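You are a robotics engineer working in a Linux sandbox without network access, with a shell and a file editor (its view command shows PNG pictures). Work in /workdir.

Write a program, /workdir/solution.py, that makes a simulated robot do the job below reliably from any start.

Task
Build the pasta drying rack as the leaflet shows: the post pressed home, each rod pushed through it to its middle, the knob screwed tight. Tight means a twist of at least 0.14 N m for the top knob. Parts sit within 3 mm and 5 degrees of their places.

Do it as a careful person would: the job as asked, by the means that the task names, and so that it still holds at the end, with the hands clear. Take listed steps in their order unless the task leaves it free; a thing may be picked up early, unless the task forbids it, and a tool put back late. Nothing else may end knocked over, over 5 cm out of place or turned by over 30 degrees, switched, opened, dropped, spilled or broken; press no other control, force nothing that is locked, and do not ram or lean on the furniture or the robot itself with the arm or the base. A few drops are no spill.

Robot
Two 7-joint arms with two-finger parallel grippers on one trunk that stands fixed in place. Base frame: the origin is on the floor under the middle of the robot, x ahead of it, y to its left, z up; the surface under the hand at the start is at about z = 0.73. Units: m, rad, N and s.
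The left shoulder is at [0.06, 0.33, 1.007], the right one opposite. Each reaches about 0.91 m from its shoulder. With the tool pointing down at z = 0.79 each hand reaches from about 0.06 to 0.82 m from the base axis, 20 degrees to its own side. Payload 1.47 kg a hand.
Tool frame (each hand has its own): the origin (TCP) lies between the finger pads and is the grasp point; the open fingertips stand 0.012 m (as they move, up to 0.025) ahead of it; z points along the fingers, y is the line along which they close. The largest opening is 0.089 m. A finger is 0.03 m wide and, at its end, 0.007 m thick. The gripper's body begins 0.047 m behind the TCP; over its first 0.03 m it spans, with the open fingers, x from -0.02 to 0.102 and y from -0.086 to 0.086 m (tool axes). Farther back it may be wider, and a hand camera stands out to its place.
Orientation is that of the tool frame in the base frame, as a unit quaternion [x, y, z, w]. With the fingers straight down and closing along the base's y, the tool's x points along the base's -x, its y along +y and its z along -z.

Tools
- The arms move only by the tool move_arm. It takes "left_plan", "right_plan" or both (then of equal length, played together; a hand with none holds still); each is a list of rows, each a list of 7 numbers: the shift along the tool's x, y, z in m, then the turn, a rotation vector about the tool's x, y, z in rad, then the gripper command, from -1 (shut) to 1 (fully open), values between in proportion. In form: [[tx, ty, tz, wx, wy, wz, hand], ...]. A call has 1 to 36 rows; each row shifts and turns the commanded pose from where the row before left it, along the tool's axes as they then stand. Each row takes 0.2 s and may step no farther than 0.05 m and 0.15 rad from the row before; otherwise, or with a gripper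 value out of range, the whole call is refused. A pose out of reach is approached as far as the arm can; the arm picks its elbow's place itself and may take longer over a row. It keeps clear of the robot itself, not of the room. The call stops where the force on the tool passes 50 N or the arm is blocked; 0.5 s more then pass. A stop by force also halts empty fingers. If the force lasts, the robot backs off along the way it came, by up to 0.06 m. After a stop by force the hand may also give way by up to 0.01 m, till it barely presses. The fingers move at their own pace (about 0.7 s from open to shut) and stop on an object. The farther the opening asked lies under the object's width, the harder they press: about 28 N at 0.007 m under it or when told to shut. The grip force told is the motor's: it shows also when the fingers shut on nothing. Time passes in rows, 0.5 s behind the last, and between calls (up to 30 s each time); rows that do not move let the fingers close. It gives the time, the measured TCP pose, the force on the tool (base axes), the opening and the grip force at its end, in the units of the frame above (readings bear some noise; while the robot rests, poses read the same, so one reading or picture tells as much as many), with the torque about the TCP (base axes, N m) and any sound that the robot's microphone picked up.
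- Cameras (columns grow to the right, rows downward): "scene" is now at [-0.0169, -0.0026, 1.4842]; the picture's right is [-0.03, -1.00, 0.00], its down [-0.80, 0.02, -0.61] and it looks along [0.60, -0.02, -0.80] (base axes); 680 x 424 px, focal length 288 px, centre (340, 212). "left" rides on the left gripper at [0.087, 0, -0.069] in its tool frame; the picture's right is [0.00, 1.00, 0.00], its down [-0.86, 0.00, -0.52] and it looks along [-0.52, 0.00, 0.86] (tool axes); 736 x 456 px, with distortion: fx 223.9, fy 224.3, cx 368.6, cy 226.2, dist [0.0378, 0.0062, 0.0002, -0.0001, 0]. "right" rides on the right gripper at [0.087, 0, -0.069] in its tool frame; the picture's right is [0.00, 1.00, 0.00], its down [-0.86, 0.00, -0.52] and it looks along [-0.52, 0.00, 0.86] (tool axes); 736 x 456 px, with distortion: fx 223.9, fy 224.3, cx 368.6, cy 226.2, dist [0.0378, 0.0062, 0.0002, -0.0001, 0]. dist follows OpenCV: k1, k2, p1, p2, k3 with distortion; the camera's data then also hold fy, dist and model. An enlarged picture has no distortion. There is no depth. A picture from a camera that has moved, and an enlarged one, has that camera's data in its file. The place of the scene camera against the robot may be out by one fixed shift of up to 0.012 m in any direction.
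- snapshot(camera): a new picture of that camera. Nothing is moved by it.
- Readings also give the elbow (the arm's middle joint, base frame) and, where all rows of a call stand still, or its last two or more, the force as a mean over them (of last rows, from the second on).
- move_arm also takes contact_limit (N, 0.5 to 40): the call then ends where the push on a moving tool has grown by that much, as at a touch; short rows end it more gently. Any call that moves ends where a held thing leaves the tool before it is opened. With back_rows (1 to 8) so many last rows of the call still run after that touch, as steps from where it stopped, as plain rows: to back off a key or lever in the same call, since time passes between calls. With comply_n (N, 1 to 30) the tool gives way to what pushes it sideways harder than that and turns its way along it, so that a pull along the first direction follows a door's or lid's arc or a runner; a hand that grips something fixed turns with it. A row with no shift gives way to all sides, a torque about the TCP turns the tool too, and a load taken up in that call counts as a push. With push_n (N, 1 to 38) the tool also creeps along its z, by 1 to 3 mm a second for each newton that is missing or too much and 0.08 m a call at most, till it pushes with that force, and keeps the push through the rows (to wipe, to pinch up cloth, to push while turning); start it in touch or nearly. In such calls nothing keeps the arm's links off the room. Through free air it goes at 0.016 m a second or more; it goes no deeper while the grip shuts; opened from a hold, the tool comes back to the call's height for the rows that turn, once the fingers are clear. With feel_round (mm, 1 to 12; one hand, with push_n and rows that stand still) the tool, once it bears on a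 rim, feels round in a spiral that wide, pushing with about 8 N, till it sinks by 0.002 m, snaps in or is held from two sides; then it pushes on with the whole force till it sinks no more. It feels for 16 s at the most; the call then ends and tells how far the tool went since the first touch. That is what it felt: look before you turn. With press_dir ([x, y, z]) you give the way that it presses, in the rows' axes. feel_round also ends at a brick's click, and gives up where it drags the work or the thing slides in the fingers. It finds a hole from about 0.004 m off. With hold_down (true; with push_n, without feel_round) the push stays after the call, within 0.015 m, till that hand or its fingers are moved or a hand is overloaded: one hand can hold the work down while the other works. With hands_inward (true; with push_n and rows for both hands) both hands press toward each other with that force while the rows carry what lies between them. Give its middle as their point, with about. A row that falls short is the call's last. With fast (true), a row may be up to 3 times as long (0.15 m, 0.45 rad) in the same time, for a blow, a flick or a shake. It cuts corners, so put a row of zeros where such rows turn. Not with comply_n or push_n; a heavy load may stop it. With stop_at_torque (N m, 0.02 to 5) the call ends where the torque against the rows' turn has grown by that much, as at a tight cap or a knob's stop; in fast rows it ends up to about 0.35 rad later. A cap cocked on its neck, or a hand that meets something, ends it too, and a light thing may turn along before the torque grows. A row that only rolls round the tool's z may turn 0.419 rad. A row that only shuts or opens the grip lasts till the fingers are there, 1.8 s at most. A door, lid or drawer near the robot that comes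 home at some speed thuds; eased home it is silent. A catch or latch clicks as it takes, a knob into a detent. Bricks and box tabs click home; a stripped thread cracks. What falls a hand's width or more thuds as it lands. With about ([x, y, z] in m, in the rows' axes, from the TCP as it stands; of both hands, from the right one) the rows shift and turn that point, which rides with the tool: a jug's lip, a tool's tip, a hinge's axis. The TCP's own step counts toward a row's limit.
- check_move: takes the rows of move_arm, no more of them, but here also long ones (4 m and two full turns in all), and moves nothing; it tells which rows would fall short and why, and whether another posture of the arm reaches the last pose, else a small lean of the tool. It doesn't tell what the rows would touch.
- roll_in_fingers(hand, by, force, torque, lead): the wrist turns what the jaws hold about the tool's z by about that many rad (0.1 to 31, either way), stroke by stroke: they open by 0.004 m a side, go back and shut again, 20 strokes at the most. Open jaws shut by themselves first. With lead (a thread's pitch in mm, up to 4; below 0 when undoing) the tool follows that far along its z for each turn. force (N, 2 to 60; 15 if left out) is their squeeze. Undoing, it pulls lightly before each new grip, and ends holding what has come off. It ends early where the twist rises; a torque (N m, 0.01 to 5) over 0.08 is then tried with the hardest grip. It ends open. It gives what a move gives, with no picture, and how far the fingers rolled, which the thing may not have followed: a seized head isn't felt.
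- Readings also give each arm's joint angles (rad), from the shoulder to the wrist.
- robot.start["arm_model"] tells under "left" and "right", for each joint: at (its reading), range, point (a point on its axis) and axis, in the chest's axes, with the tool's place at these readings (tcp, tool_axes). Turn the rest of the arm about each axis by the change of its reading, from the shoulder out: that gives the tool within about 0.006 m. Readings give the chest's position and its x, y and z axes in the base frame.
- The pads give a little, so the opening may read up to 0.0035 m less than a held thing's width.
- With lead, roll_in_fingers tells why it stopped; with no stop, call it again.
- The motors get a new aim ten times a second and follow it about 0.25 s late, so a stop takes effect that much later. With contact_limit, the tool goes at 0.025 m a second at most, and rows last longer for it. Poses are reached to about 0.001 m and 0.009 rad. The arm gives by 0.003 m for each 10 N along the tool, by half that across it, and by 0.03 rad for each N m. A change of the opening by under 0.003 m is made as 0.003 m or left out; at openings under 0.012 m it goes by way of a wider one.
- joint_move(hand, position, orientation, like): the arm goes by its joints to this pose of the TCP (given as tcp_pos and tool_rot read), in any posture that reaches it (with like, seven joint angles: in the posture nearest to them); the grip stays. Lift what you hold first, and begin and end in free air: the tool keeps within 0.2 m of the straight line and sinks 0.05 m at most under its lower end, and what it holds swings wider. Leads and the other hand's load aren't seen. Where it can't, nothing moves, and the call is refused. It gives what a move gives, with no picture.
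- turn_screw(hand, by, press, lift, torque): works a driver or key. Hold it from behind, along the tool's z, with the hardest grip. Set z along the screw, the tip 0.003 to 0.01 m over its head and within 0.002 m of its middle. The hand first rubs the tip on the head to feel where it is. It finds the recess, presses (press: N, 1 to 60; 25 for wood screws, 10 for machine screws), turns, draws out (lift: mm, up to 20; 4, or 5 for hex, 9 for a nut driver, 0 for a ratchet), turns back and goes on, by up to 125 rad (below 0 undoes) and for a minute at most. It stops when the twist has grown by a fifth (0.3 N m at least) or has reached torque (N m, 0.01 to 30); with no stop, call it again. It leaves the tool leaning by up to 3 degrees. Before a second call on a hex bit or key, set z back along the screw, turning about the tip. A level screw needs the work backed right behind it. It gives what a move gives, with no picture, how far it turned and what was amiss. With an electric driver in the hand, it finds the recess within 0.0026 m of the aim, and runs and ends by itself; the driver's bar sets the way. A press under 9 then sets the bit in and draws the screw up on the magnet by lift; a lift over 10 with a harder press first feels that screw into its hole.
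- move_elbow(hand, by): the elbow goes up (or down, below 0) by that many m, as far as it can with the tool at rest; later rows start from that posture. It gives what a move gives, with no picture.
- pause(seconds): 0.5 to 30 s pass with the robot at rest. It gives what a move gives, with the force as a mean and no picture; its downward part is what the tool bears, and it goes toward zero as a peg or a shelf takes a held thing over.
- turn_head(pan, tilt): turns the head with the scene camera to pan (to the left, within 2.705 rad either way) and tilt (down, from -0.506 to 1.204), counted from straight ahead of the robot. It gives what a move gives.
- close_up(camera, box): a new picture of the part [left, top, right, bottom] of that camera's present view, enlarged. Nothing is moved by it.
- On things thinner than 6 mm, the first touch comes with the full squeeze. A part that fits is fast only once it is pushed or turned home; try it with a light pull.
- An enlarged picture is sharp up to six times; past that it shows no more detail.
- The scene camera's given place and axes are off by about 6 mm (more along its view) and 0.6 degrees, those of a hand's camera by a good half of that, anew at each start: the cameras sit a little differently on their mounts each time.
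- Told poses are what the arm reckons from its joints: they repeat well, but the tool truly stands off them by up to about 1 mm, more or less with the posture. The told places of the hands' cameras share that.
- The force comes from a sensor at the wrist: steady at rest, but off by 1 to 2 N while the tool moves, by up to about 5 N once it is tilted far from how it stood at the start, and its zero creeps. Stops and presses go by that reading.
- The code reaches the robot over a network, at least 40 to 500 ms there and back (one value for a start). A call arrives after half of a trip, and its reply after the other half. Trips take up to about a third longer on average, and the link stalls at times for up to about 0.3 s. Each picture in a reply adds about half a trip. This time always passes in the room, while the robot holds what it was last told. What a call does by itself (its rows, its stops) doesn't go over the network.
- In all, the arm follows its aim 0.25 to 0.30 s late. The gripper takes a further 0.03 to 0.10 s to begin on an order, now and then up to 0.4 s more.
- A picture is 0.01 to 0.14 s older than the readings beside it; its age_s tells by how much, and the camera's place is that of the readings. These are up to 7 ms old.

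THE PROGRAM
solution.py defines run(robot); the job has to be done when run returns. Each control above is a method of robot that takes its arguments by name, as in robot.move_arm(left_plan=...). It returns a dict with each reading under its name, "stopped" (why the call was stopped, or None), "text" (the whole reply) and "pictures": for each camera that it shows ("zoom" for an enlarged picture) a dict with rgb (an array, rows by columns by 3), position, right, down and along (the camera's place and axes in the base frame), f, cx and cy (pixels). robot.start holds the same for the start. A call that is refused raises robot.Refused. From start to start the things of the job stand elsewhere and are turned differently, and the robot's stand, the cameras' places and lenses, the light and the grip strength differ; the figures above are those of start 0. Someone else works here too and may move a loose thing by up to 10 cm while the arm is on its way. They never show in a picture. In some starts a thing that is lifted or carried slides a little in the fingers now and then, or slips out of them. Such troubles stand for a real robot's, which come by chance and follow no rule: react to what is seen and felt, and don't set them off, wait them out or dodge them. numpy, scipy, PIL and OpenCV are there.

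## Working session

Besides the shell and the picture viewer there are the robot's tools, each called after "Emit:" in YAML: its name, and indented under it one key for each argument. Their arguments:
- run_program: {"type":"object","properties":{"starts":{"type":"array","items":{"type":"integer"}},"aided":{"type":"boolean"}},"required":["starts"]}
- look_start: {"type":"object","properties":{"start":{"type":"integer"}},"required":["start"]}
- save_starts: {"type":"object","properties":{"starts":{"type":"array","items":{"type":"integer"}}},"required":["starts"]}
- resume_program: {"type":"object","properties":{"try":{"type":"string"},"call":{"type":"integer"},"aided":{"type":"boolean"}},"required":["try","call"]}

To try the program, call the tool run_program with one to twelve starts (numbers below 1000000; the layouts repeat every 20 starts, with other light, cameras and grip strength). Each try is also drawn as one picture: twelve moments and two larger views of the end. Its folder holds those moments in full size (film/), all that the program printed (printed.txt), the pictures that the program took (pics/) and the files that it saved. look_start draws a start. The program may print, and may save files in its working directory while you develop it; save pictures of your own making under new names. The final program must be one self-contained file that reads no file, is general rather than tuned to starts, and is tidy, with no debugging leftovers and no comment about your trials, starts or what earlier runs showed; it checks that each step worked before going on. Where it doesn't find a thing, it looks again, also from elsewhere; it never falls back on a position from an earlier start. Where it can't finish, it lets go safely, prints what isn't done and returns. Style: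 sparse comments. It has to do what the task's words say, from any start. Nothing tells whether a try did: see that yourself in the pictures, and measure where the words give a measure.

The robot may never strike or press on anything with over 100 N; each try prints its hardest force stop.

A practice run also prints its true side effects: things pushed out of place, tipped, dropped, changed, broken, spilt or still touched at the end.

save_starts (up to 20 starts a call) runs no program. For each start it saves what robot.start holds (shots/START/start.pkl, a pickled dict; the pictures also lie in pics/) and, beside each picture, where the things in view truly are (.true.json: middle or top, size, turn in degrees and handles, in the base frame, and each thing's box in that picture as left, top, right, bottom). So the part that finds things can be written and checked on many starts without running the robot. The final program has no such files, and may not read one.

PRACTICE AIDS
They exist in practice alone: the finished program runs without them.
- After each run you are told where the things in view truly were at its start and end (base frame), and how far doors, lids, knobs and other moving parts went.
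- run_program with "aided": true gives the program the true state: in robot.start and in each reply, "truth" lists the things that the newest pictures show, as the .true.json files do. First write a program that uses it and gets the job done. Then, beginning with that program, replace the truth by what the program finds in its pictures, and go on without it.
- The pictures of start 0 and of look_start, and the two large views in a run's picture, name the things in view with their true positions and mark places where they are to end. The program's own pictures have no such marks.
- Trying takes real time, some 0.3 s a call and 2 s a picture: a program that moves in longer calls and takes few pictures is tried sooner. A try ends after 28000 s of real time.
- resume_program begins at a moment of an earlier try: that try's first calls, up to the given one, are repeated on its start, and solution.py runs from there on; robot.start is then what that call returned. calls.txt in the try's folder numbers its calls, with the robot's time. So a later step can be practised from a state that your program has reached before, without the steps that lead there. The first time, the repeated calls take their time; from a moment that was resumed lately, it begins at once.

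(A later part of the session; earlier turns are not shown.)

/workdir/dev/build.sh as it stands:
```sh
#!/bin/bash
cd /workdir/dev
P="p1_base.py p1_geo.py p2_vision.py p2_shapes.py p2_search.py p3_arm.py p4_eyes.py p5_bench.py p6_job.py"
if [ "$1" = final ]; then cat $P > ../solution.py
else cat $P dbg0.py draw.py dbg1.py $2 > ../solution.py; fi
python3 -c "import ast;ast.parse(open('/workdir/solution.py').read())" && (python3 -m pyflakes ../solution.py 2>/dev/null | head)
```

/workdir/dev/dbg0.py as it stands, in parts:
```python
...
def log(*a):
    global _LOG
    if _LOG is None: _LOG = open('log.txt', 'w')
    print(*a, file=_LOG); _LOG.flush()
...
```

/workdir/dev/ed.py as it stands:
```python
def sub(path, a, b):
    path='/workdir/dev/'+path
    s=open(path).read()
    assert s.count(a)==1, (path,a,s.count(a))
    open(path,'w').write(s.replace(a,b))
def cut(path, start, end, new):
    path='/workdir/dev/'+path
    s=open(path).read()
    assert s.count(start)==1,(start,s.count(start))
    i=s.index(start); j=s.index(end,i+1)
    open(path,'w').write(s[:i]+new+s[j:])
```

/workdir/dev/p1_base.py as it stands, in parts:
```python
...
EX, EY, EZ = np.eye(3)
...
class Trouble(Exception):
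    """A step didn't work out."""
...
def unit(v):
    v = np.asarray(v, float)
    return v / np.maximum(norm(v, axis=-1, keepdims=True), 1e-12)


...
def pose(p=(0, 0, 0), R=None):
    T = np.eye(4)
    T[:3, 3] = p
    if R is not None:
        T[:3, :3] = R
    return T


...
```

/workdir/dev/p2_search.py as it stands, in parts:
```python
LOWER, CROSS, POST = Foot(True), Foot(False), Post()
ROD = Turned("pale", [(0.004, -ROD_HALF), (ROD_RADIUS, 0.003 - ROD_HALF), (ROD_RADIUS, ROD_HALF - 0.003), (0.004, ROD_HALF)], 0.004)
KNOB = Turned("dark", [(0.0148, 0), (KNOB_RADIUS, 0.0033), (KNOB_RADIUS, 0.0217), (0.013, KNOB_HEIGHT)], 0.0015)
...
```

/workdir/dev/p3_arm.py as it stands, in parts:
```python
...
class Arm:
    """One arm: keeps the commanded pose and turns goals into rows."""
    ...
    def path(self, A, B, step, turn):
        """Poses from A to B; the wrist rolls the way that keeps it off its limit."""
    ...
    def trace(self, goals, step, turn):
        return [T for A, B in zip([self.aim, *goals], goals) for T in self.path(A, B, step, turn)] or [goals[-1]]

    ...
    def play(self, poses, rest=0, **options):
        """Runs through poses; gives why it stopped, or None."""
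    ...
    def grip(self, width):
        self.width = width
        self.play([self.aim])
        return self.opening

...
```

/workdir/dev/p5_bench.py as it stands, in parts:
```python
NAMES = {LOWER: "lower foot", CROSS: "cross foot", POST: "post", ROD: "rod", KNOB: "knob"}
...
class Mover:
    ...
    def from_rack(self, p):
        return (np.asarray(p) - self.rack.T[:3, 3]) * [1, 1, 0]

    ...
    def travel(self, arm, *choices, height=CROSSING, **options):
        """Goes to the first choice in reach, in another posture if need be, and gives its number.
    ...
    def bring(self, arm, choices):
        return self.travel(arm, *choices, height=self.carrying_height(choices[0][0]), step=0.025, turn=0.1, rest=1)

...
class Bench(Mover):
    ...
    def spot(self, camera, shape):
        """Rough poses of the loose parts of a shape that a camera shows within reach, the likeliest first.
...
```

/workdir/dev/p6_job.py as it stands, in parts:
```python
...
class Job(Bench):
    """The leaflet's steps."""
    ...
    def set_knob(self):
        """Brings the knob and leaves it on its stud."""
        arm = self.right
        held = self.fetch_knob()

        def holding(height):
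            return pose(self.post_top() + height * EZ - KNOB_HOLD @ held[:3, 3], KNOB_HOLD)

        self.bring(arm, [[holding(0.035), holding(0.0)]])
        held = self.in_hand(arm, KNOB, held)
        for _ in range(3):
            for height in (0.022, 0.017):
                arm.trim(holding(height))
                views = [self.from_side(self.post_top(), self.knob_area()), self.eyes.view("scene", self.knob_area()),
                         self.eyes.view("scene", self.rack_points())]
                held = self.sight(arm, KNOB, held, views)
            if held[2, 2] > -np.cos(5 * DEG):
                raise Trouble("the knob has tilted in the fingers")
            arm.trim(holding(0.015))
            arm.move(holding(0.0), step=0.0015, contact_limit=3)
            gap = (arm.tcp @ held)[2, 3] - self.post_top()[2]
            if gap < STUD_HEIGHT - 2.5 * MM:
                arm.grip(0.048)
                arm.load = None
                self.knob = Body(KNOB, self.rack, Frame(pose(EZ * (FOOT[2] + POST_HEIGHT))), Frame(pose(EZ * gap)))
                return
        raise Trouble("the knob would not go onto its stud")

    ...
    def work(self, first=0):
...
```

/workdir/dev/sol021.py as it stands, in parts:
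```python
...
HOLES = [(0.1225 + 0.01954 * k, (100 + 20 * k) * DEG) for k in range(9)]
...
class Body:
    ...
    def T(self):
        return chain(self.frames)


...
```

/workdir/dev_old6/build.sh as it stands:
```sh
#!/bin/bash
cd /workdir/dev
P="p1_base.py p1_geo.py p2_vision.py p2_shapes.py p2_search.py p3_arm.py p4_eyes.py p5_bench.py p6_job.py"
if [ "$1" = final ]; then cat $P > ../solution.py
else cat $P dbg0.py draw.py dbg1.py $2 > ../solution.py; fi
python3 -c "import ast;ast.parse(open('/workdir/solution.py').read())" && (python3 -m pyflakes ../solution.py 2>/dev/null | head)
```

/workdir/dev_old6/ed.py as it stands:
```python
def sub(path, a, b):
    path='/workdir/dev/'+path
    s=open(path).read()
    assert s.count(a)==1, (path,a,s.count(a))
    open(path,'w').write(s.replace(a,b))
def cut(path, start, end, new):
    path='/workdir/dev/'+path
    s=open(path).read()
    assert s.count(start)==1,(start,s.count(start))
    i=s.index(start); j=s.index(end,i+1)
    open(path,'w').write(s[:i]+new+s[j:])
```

View /workdir/m.png

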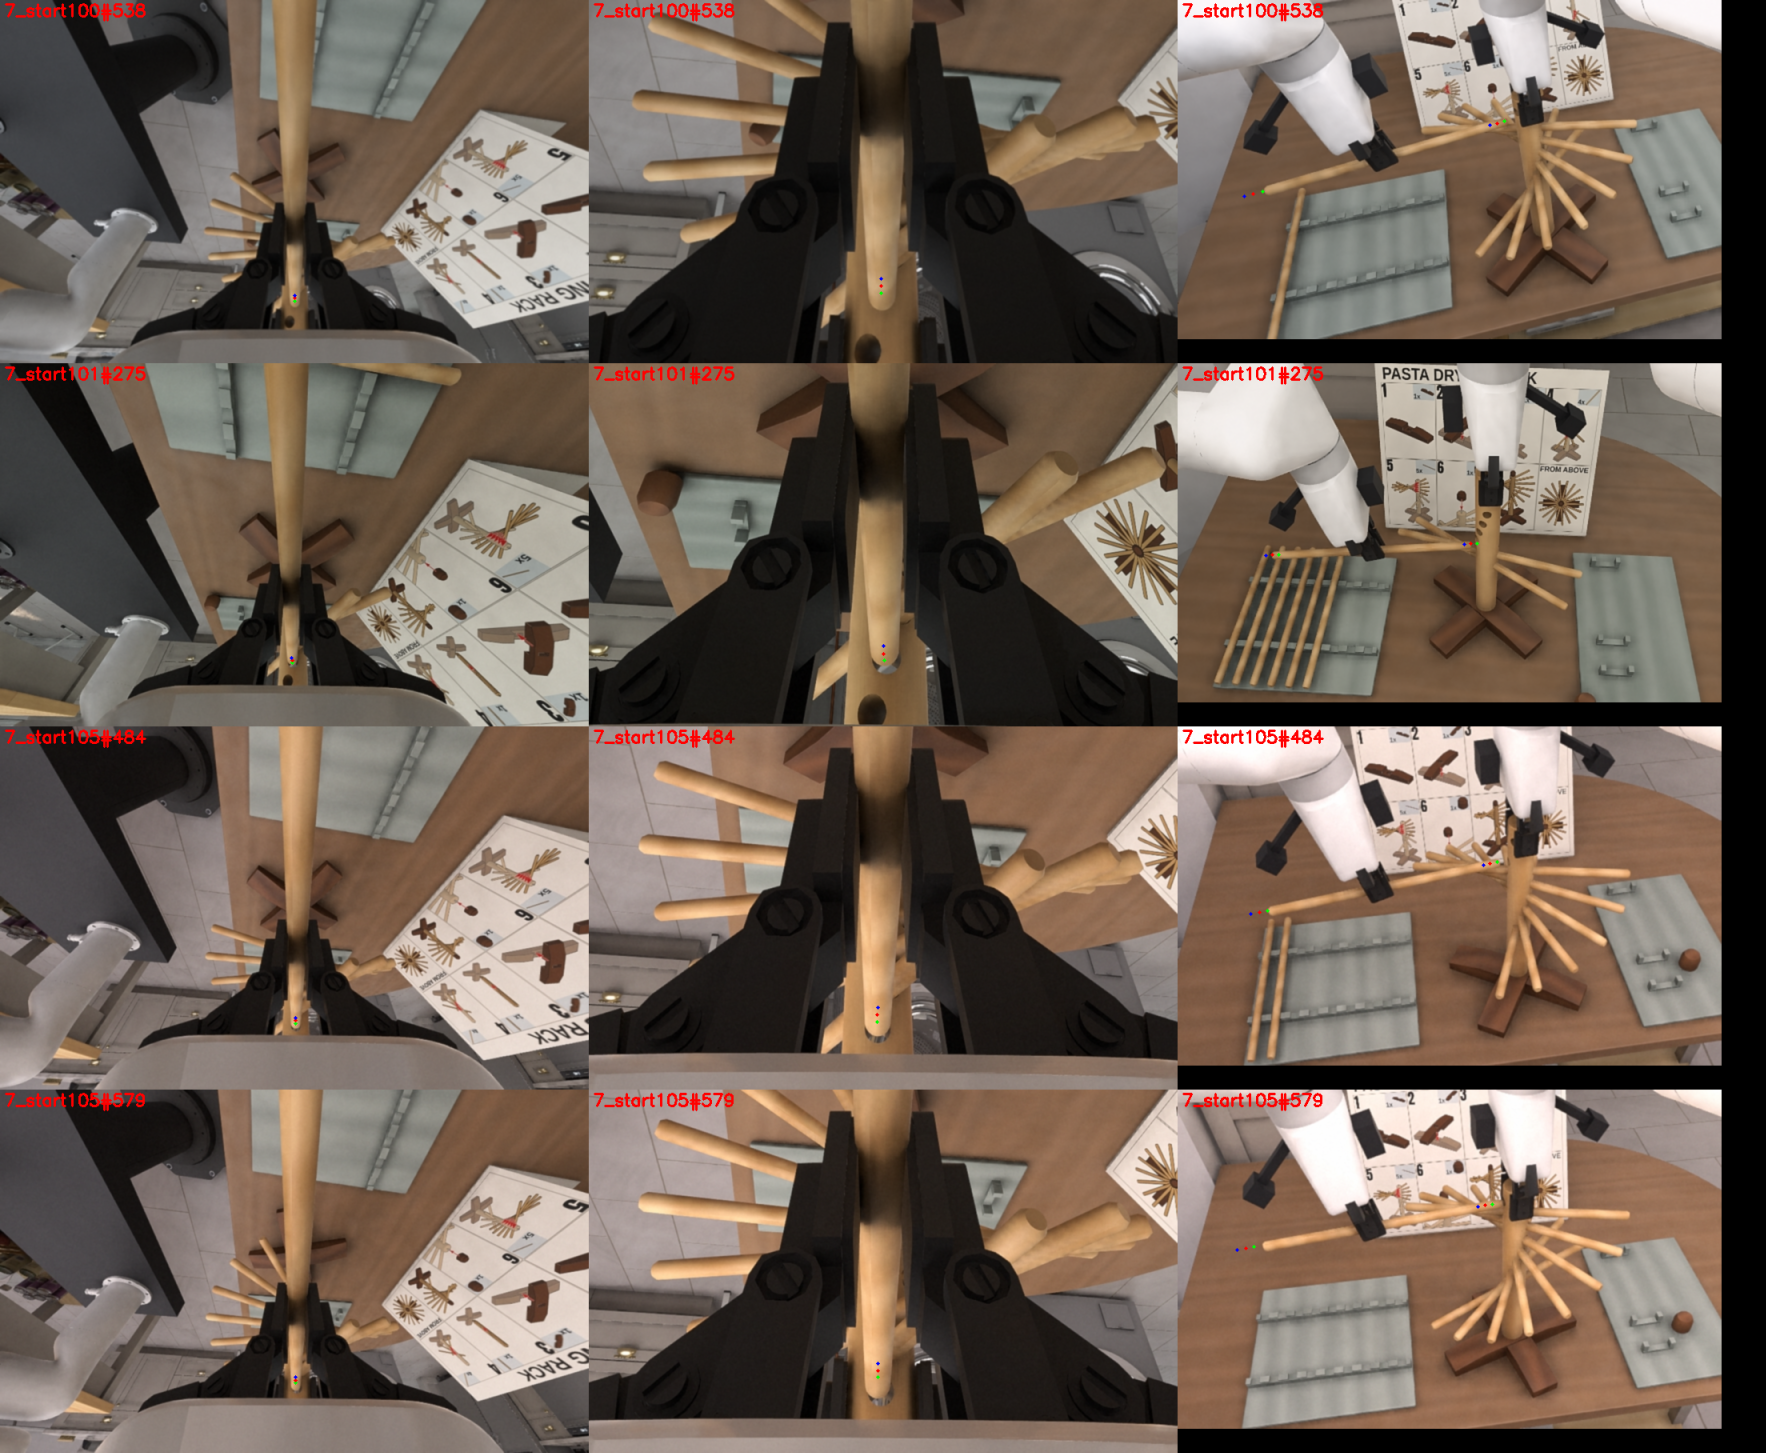

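```bash
cd /workdir
grep -H "left the tool\|has slipped" runs/02[1-7]*/log.txt | grep -v "TROUBLE in travel" | sed 's/array(//g; s/  */ /g; s/F=.*op=/op=/; s/q=.*ey=[-0-9.]*//' | cut -c6-190 | head -50; for d in runs/02[67]*; do echo $d $(tail -1 $d/log.txt); done | head -30
```

```text
021_start0/log.txt:#70 t=150.4 R n=23 p=[0.5929, -0.4675, 0.8445] op=0.0/21.4  ['stopped in row 5 (right hand): the held thing left the tool; the commanded pose is now the measured one'
021_start0/log.txt:#528 t=1073.1 L n=28 p=[0.5386, 0.2044, 1.0842] op=0.0/20.7  ['heard: thud, thud', 'stopped in row 22 (left hand): the held thing left the tool; the commanded pose is
021_start2/log.txt:#129 t=235.6 L n=22 p=[0.6171, 0.0753, 0.9303] op=0.0/22.8  ['stopped in row 7 (left hand): the held thing left the tool; the commanded pose is now the measured one']
021_start2/log.txt: TROUBLE in sight the rod has slipped
021_start3/log.txt: TROUBLE in sight the rod has slipped
021_start3/log.txt:#539 t=850.8 L n=28 p=[0.4686, 0.3632, 0.9068] op=0.0/19.9  ['stopped in row 6 (left hand): the held thing left the tool; the commanded pose is now the measured one']
021_start5/log.txt:#64 t=129.8 R n=23 p=[0.6014, -0.4698, 0.8448] op=0.0/21.1  ['stopped in row 7 (right hand): the held thing left the tool; the commanded pose is now the measured one'
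023_start21/log.txt:#279 t=252.6 R n=26 p=[0.5065, -0.3391, 0.8458] op=0.0/22.9  ['stopped in row 9 (right hand): the held thing left the tool; the commanded pose is now the measured on
023_start21/log.txt: TROUBLE in in_hand the cross foot has slipped
023_start21/log.txt: TROUBLE in in_hand the cross foot has slipped
023_start28/log.txt:#24 t=39.5 R n=24 p=[0.5602, -0.0548, 0.8454] op=0.0037/4.0  ['stopped in row 14 (right hand): the held thing left the tool; the commanded pose is now the measured o
023_start36/log.txt:#84 t=153.4 R n=22 p=[0.541, -0.5127, 0.8445] op=0.0/20.7  ['stopped in row 5 (right hand): the held thing left the tool; the commanded pose is now the measured one'
023_start36/log.txt:#367 t=684.5 L n=32 p=[0.6045, 0.0317, 0.8728] op=0.0/21.0  ['stopped in row 4 (left hand): the held thing left the tool; the commanded pose is now the measured one'
024_start21/log.txt:#54 t=75.7 L n=35 p=[0.3969, 0.0399, 1.0737] op=0.0/22.6  ['heard: thud', 'stopped in row 28 (left hand): the held thing left the tool; the commanded pose is now the
024_start21/log.txt:#78 t=102.7 R n=36 p=[0.5214, -0.1215, 0.8827] op=0.0/22.0  ['stopped in row 7 (right hand): the held thing left the tool; the commanded pose is now the measured one
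024_start21/log.txt:#203 t=255.4 R n=32 p=[0.518, -0.3139, 0.8588] op=0.0/22.6  ['stopped in row 5 (right hand): the held thing left the tool; the commanded pose is now the measured one
024_start27/log.txt:#113 t=144.6 R n=2 p=[0.47, -0.4212, 0.8417] op=0.0113/3.5  ['stopped in row 2 (right hand): the held thing left the tool; the commanded pose is now the measured one
025_start33/log.txt: TROUBLE in in_hand the lower foot has slipped
025_start33/log.txt: TROUBLE in in_hand the lower foot has slipped
025_start37/log.txt:#55 t=97.0 R n=26 p=[0.5374, -0.0317, 0.8461] op=0.0/16.7  ['stopped in row 14 (right hand): the held thing left the tool; the commanded pose is now the measured one
025_start38/log.txt: TROUBLE in in_hand the lower foot has slipped
025_start38/log.txt: TROUBLE in in_hand the lower foot has slipped
025_start38/log.txt: TROUBLE in in_hand the lower foot has slipped
025_start38/log.txt: TROUBLE in in_hand the lower foot has slipped
026_start52/log.txt:#615 t=1042.6 R n=30 p=[0.4893, -0.3185, 1.1247] op=0.0/15.9  ['heard: thud, thud', 'stopped in row 18 (right hand): the held thing left the tool; the commanded pose
026_start58/log.txt:#219 t=285.5 R n=10 p=[0.466, -0.1205, 0.844] op=0.0/19.8  ['stopped in row 6 (right hand): the held thing left the tool; the commanded pose is now the measured one'
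026_start58/log.txt:#248 t=323.8 R n=12 contact_limit=4 p=[0.4734, -0.1181, 0.7852] op=0.0/20.2  ['stops so far: 1, the hardest at 82 N', 'stopped in row 1 (right hand): the held thing 
027_start102/log.txt:#398 t=622.2 L n=28 p=[0.6329, 0.1077, 0.9875] op=0.0/21.1  ['heard: thud', 'stopped in row 10 (left hand): the held thing left the tool; the commanded pose is now 
027_start104/log.txt:#85 t=113.0 R n=25 p=[0.6225, -0.4372, 0.8458] op=0.0/21.3  ['stopped in row 10 (right hand): the held thing left the tool; the commanded pose is now the measured o
runs/026_start40 == end cpu 66 wall 716
runs/026_start41 == end cpu 66 wall 2648
runs/026_start43 == end cpu 71 wall 2386
runs/026_start46 == end cpu 68 wall 2511
runs/026_start47 == end cpu 69 wall 2302
runs/026_start50 == end cpu 72 wall 2173
runs/026_start52 == end cpu 80 wall 2108
runs/026_start53 == end cpu 404 wall 2641
runs/026_start56 == end cpu 36 wall 639
runs/026_start57 == end cpu 70 wall 2385
runs/026_start58 == end cpu 68 wall 611
runs/026_start59 == end cpu 68 wall 2107
runs/027_start100 == end cpu 71 wall 2290
runs/027_start101 == end cpu 69 wall 2524
runs/027_start102 == end cpu 219 wall 5788
runs/027_start103 == end cpu 68 wall 2235
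runs/027_start104 == end cpu 99 wall 605
runs/027_start105 == end cpu 71 wall 2300
runs/027_start106 == end cpu 69 wall 2411
runs/027_start107 == end cpu 67 wall 2321
runs/027_start108 == end cpu 71 wall 2483
runs/027_start109 == end cpu 66 wall 2375
runs/027_start110 == end cpu 78 wall 2095
runs/027_start111 == end cpu 73 wall 2184
```

```bash
cd /workdir && python3 - <<'E'
import sys; sys.path.insert(0,'dev')
from ed import *
sub('p6_job.py','''        self.bring(arm, [[holding(0.035), holding(0.0)]])
''','''        beside = self.rack.T[:3, 3] + 0.25 * unit(self.from_rack(arm.aim[:3, 3])) + 0.08 * EZ
        with suppress(OutOfReach):  # it would roll far if it fell, so it is only lifted next to the rack
            self.travel(arm, pose(beside, arm.aim[:3, :3]), height=0.08, step=0.025)
        self.bring(arm, [[holding(0.035), holding(0.0)]])
''')
E
cat > dev/x7.py <<'E'
# practice harness: three rods only, and the program's own hand lets parts fall on the way, to exercise the recovery
def _run(robot):
    job = Job(robot)
    HOLES[:] = [HOLES[0], HOLES[4], HOLES[8]]
    rs = np.random.RandomState(int(abs(robot.start['left_tcp_pos'][0] * 1e4 + robot.start['pictures']['scene']['rgb'].sum())) % 100000)
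    todo = {ROD: [0, 1, 1], CROSS: [1], POST: [rs.rand() < 0.5], LOWER: [rs.rand() < 0.25], KNOB: [1]}
    left = {ROD: 3, CROSS: 1, POST: int(rs.rand() < 0.5), LOWER: int(rs.rand() < 0.25), KNOB: 1}
    last = [None]
    _go = Arm.go
    def go(self, *goals, **o):
        if self.load and o.get('step') == 0.025 and left[self.load.shape] and (self.load.shape is not ROD or job.rods):
            s = self.load.shape
            if s is ROD and left[s] == 1 and len(job.rods) < 2: return _go(self, *goals, **o)
            P = self.trace(goals, 0.025, o.get('turn', 0.14))
            if len(P) > 3:
                left[s] -= 1
                n = min(rs.randint(4, 23 if s is ROD else 14), len(P))
                self.play(P[:n])
                log('  TEST DROP', NAMES[s], n, self.tcp[:3, 3])
                self.grip(self.opening + 0.012); self.grip(0)
                raise Trouble(f'test drop {NAMES[s]} row {n} at {self.tcp[:3, 3].round(2)}')
        return _go(self, *goals, **o)
    Arm.go = go
    job.work()
E
dev/build.sh dev x7.py
```

```text
(no output)
```

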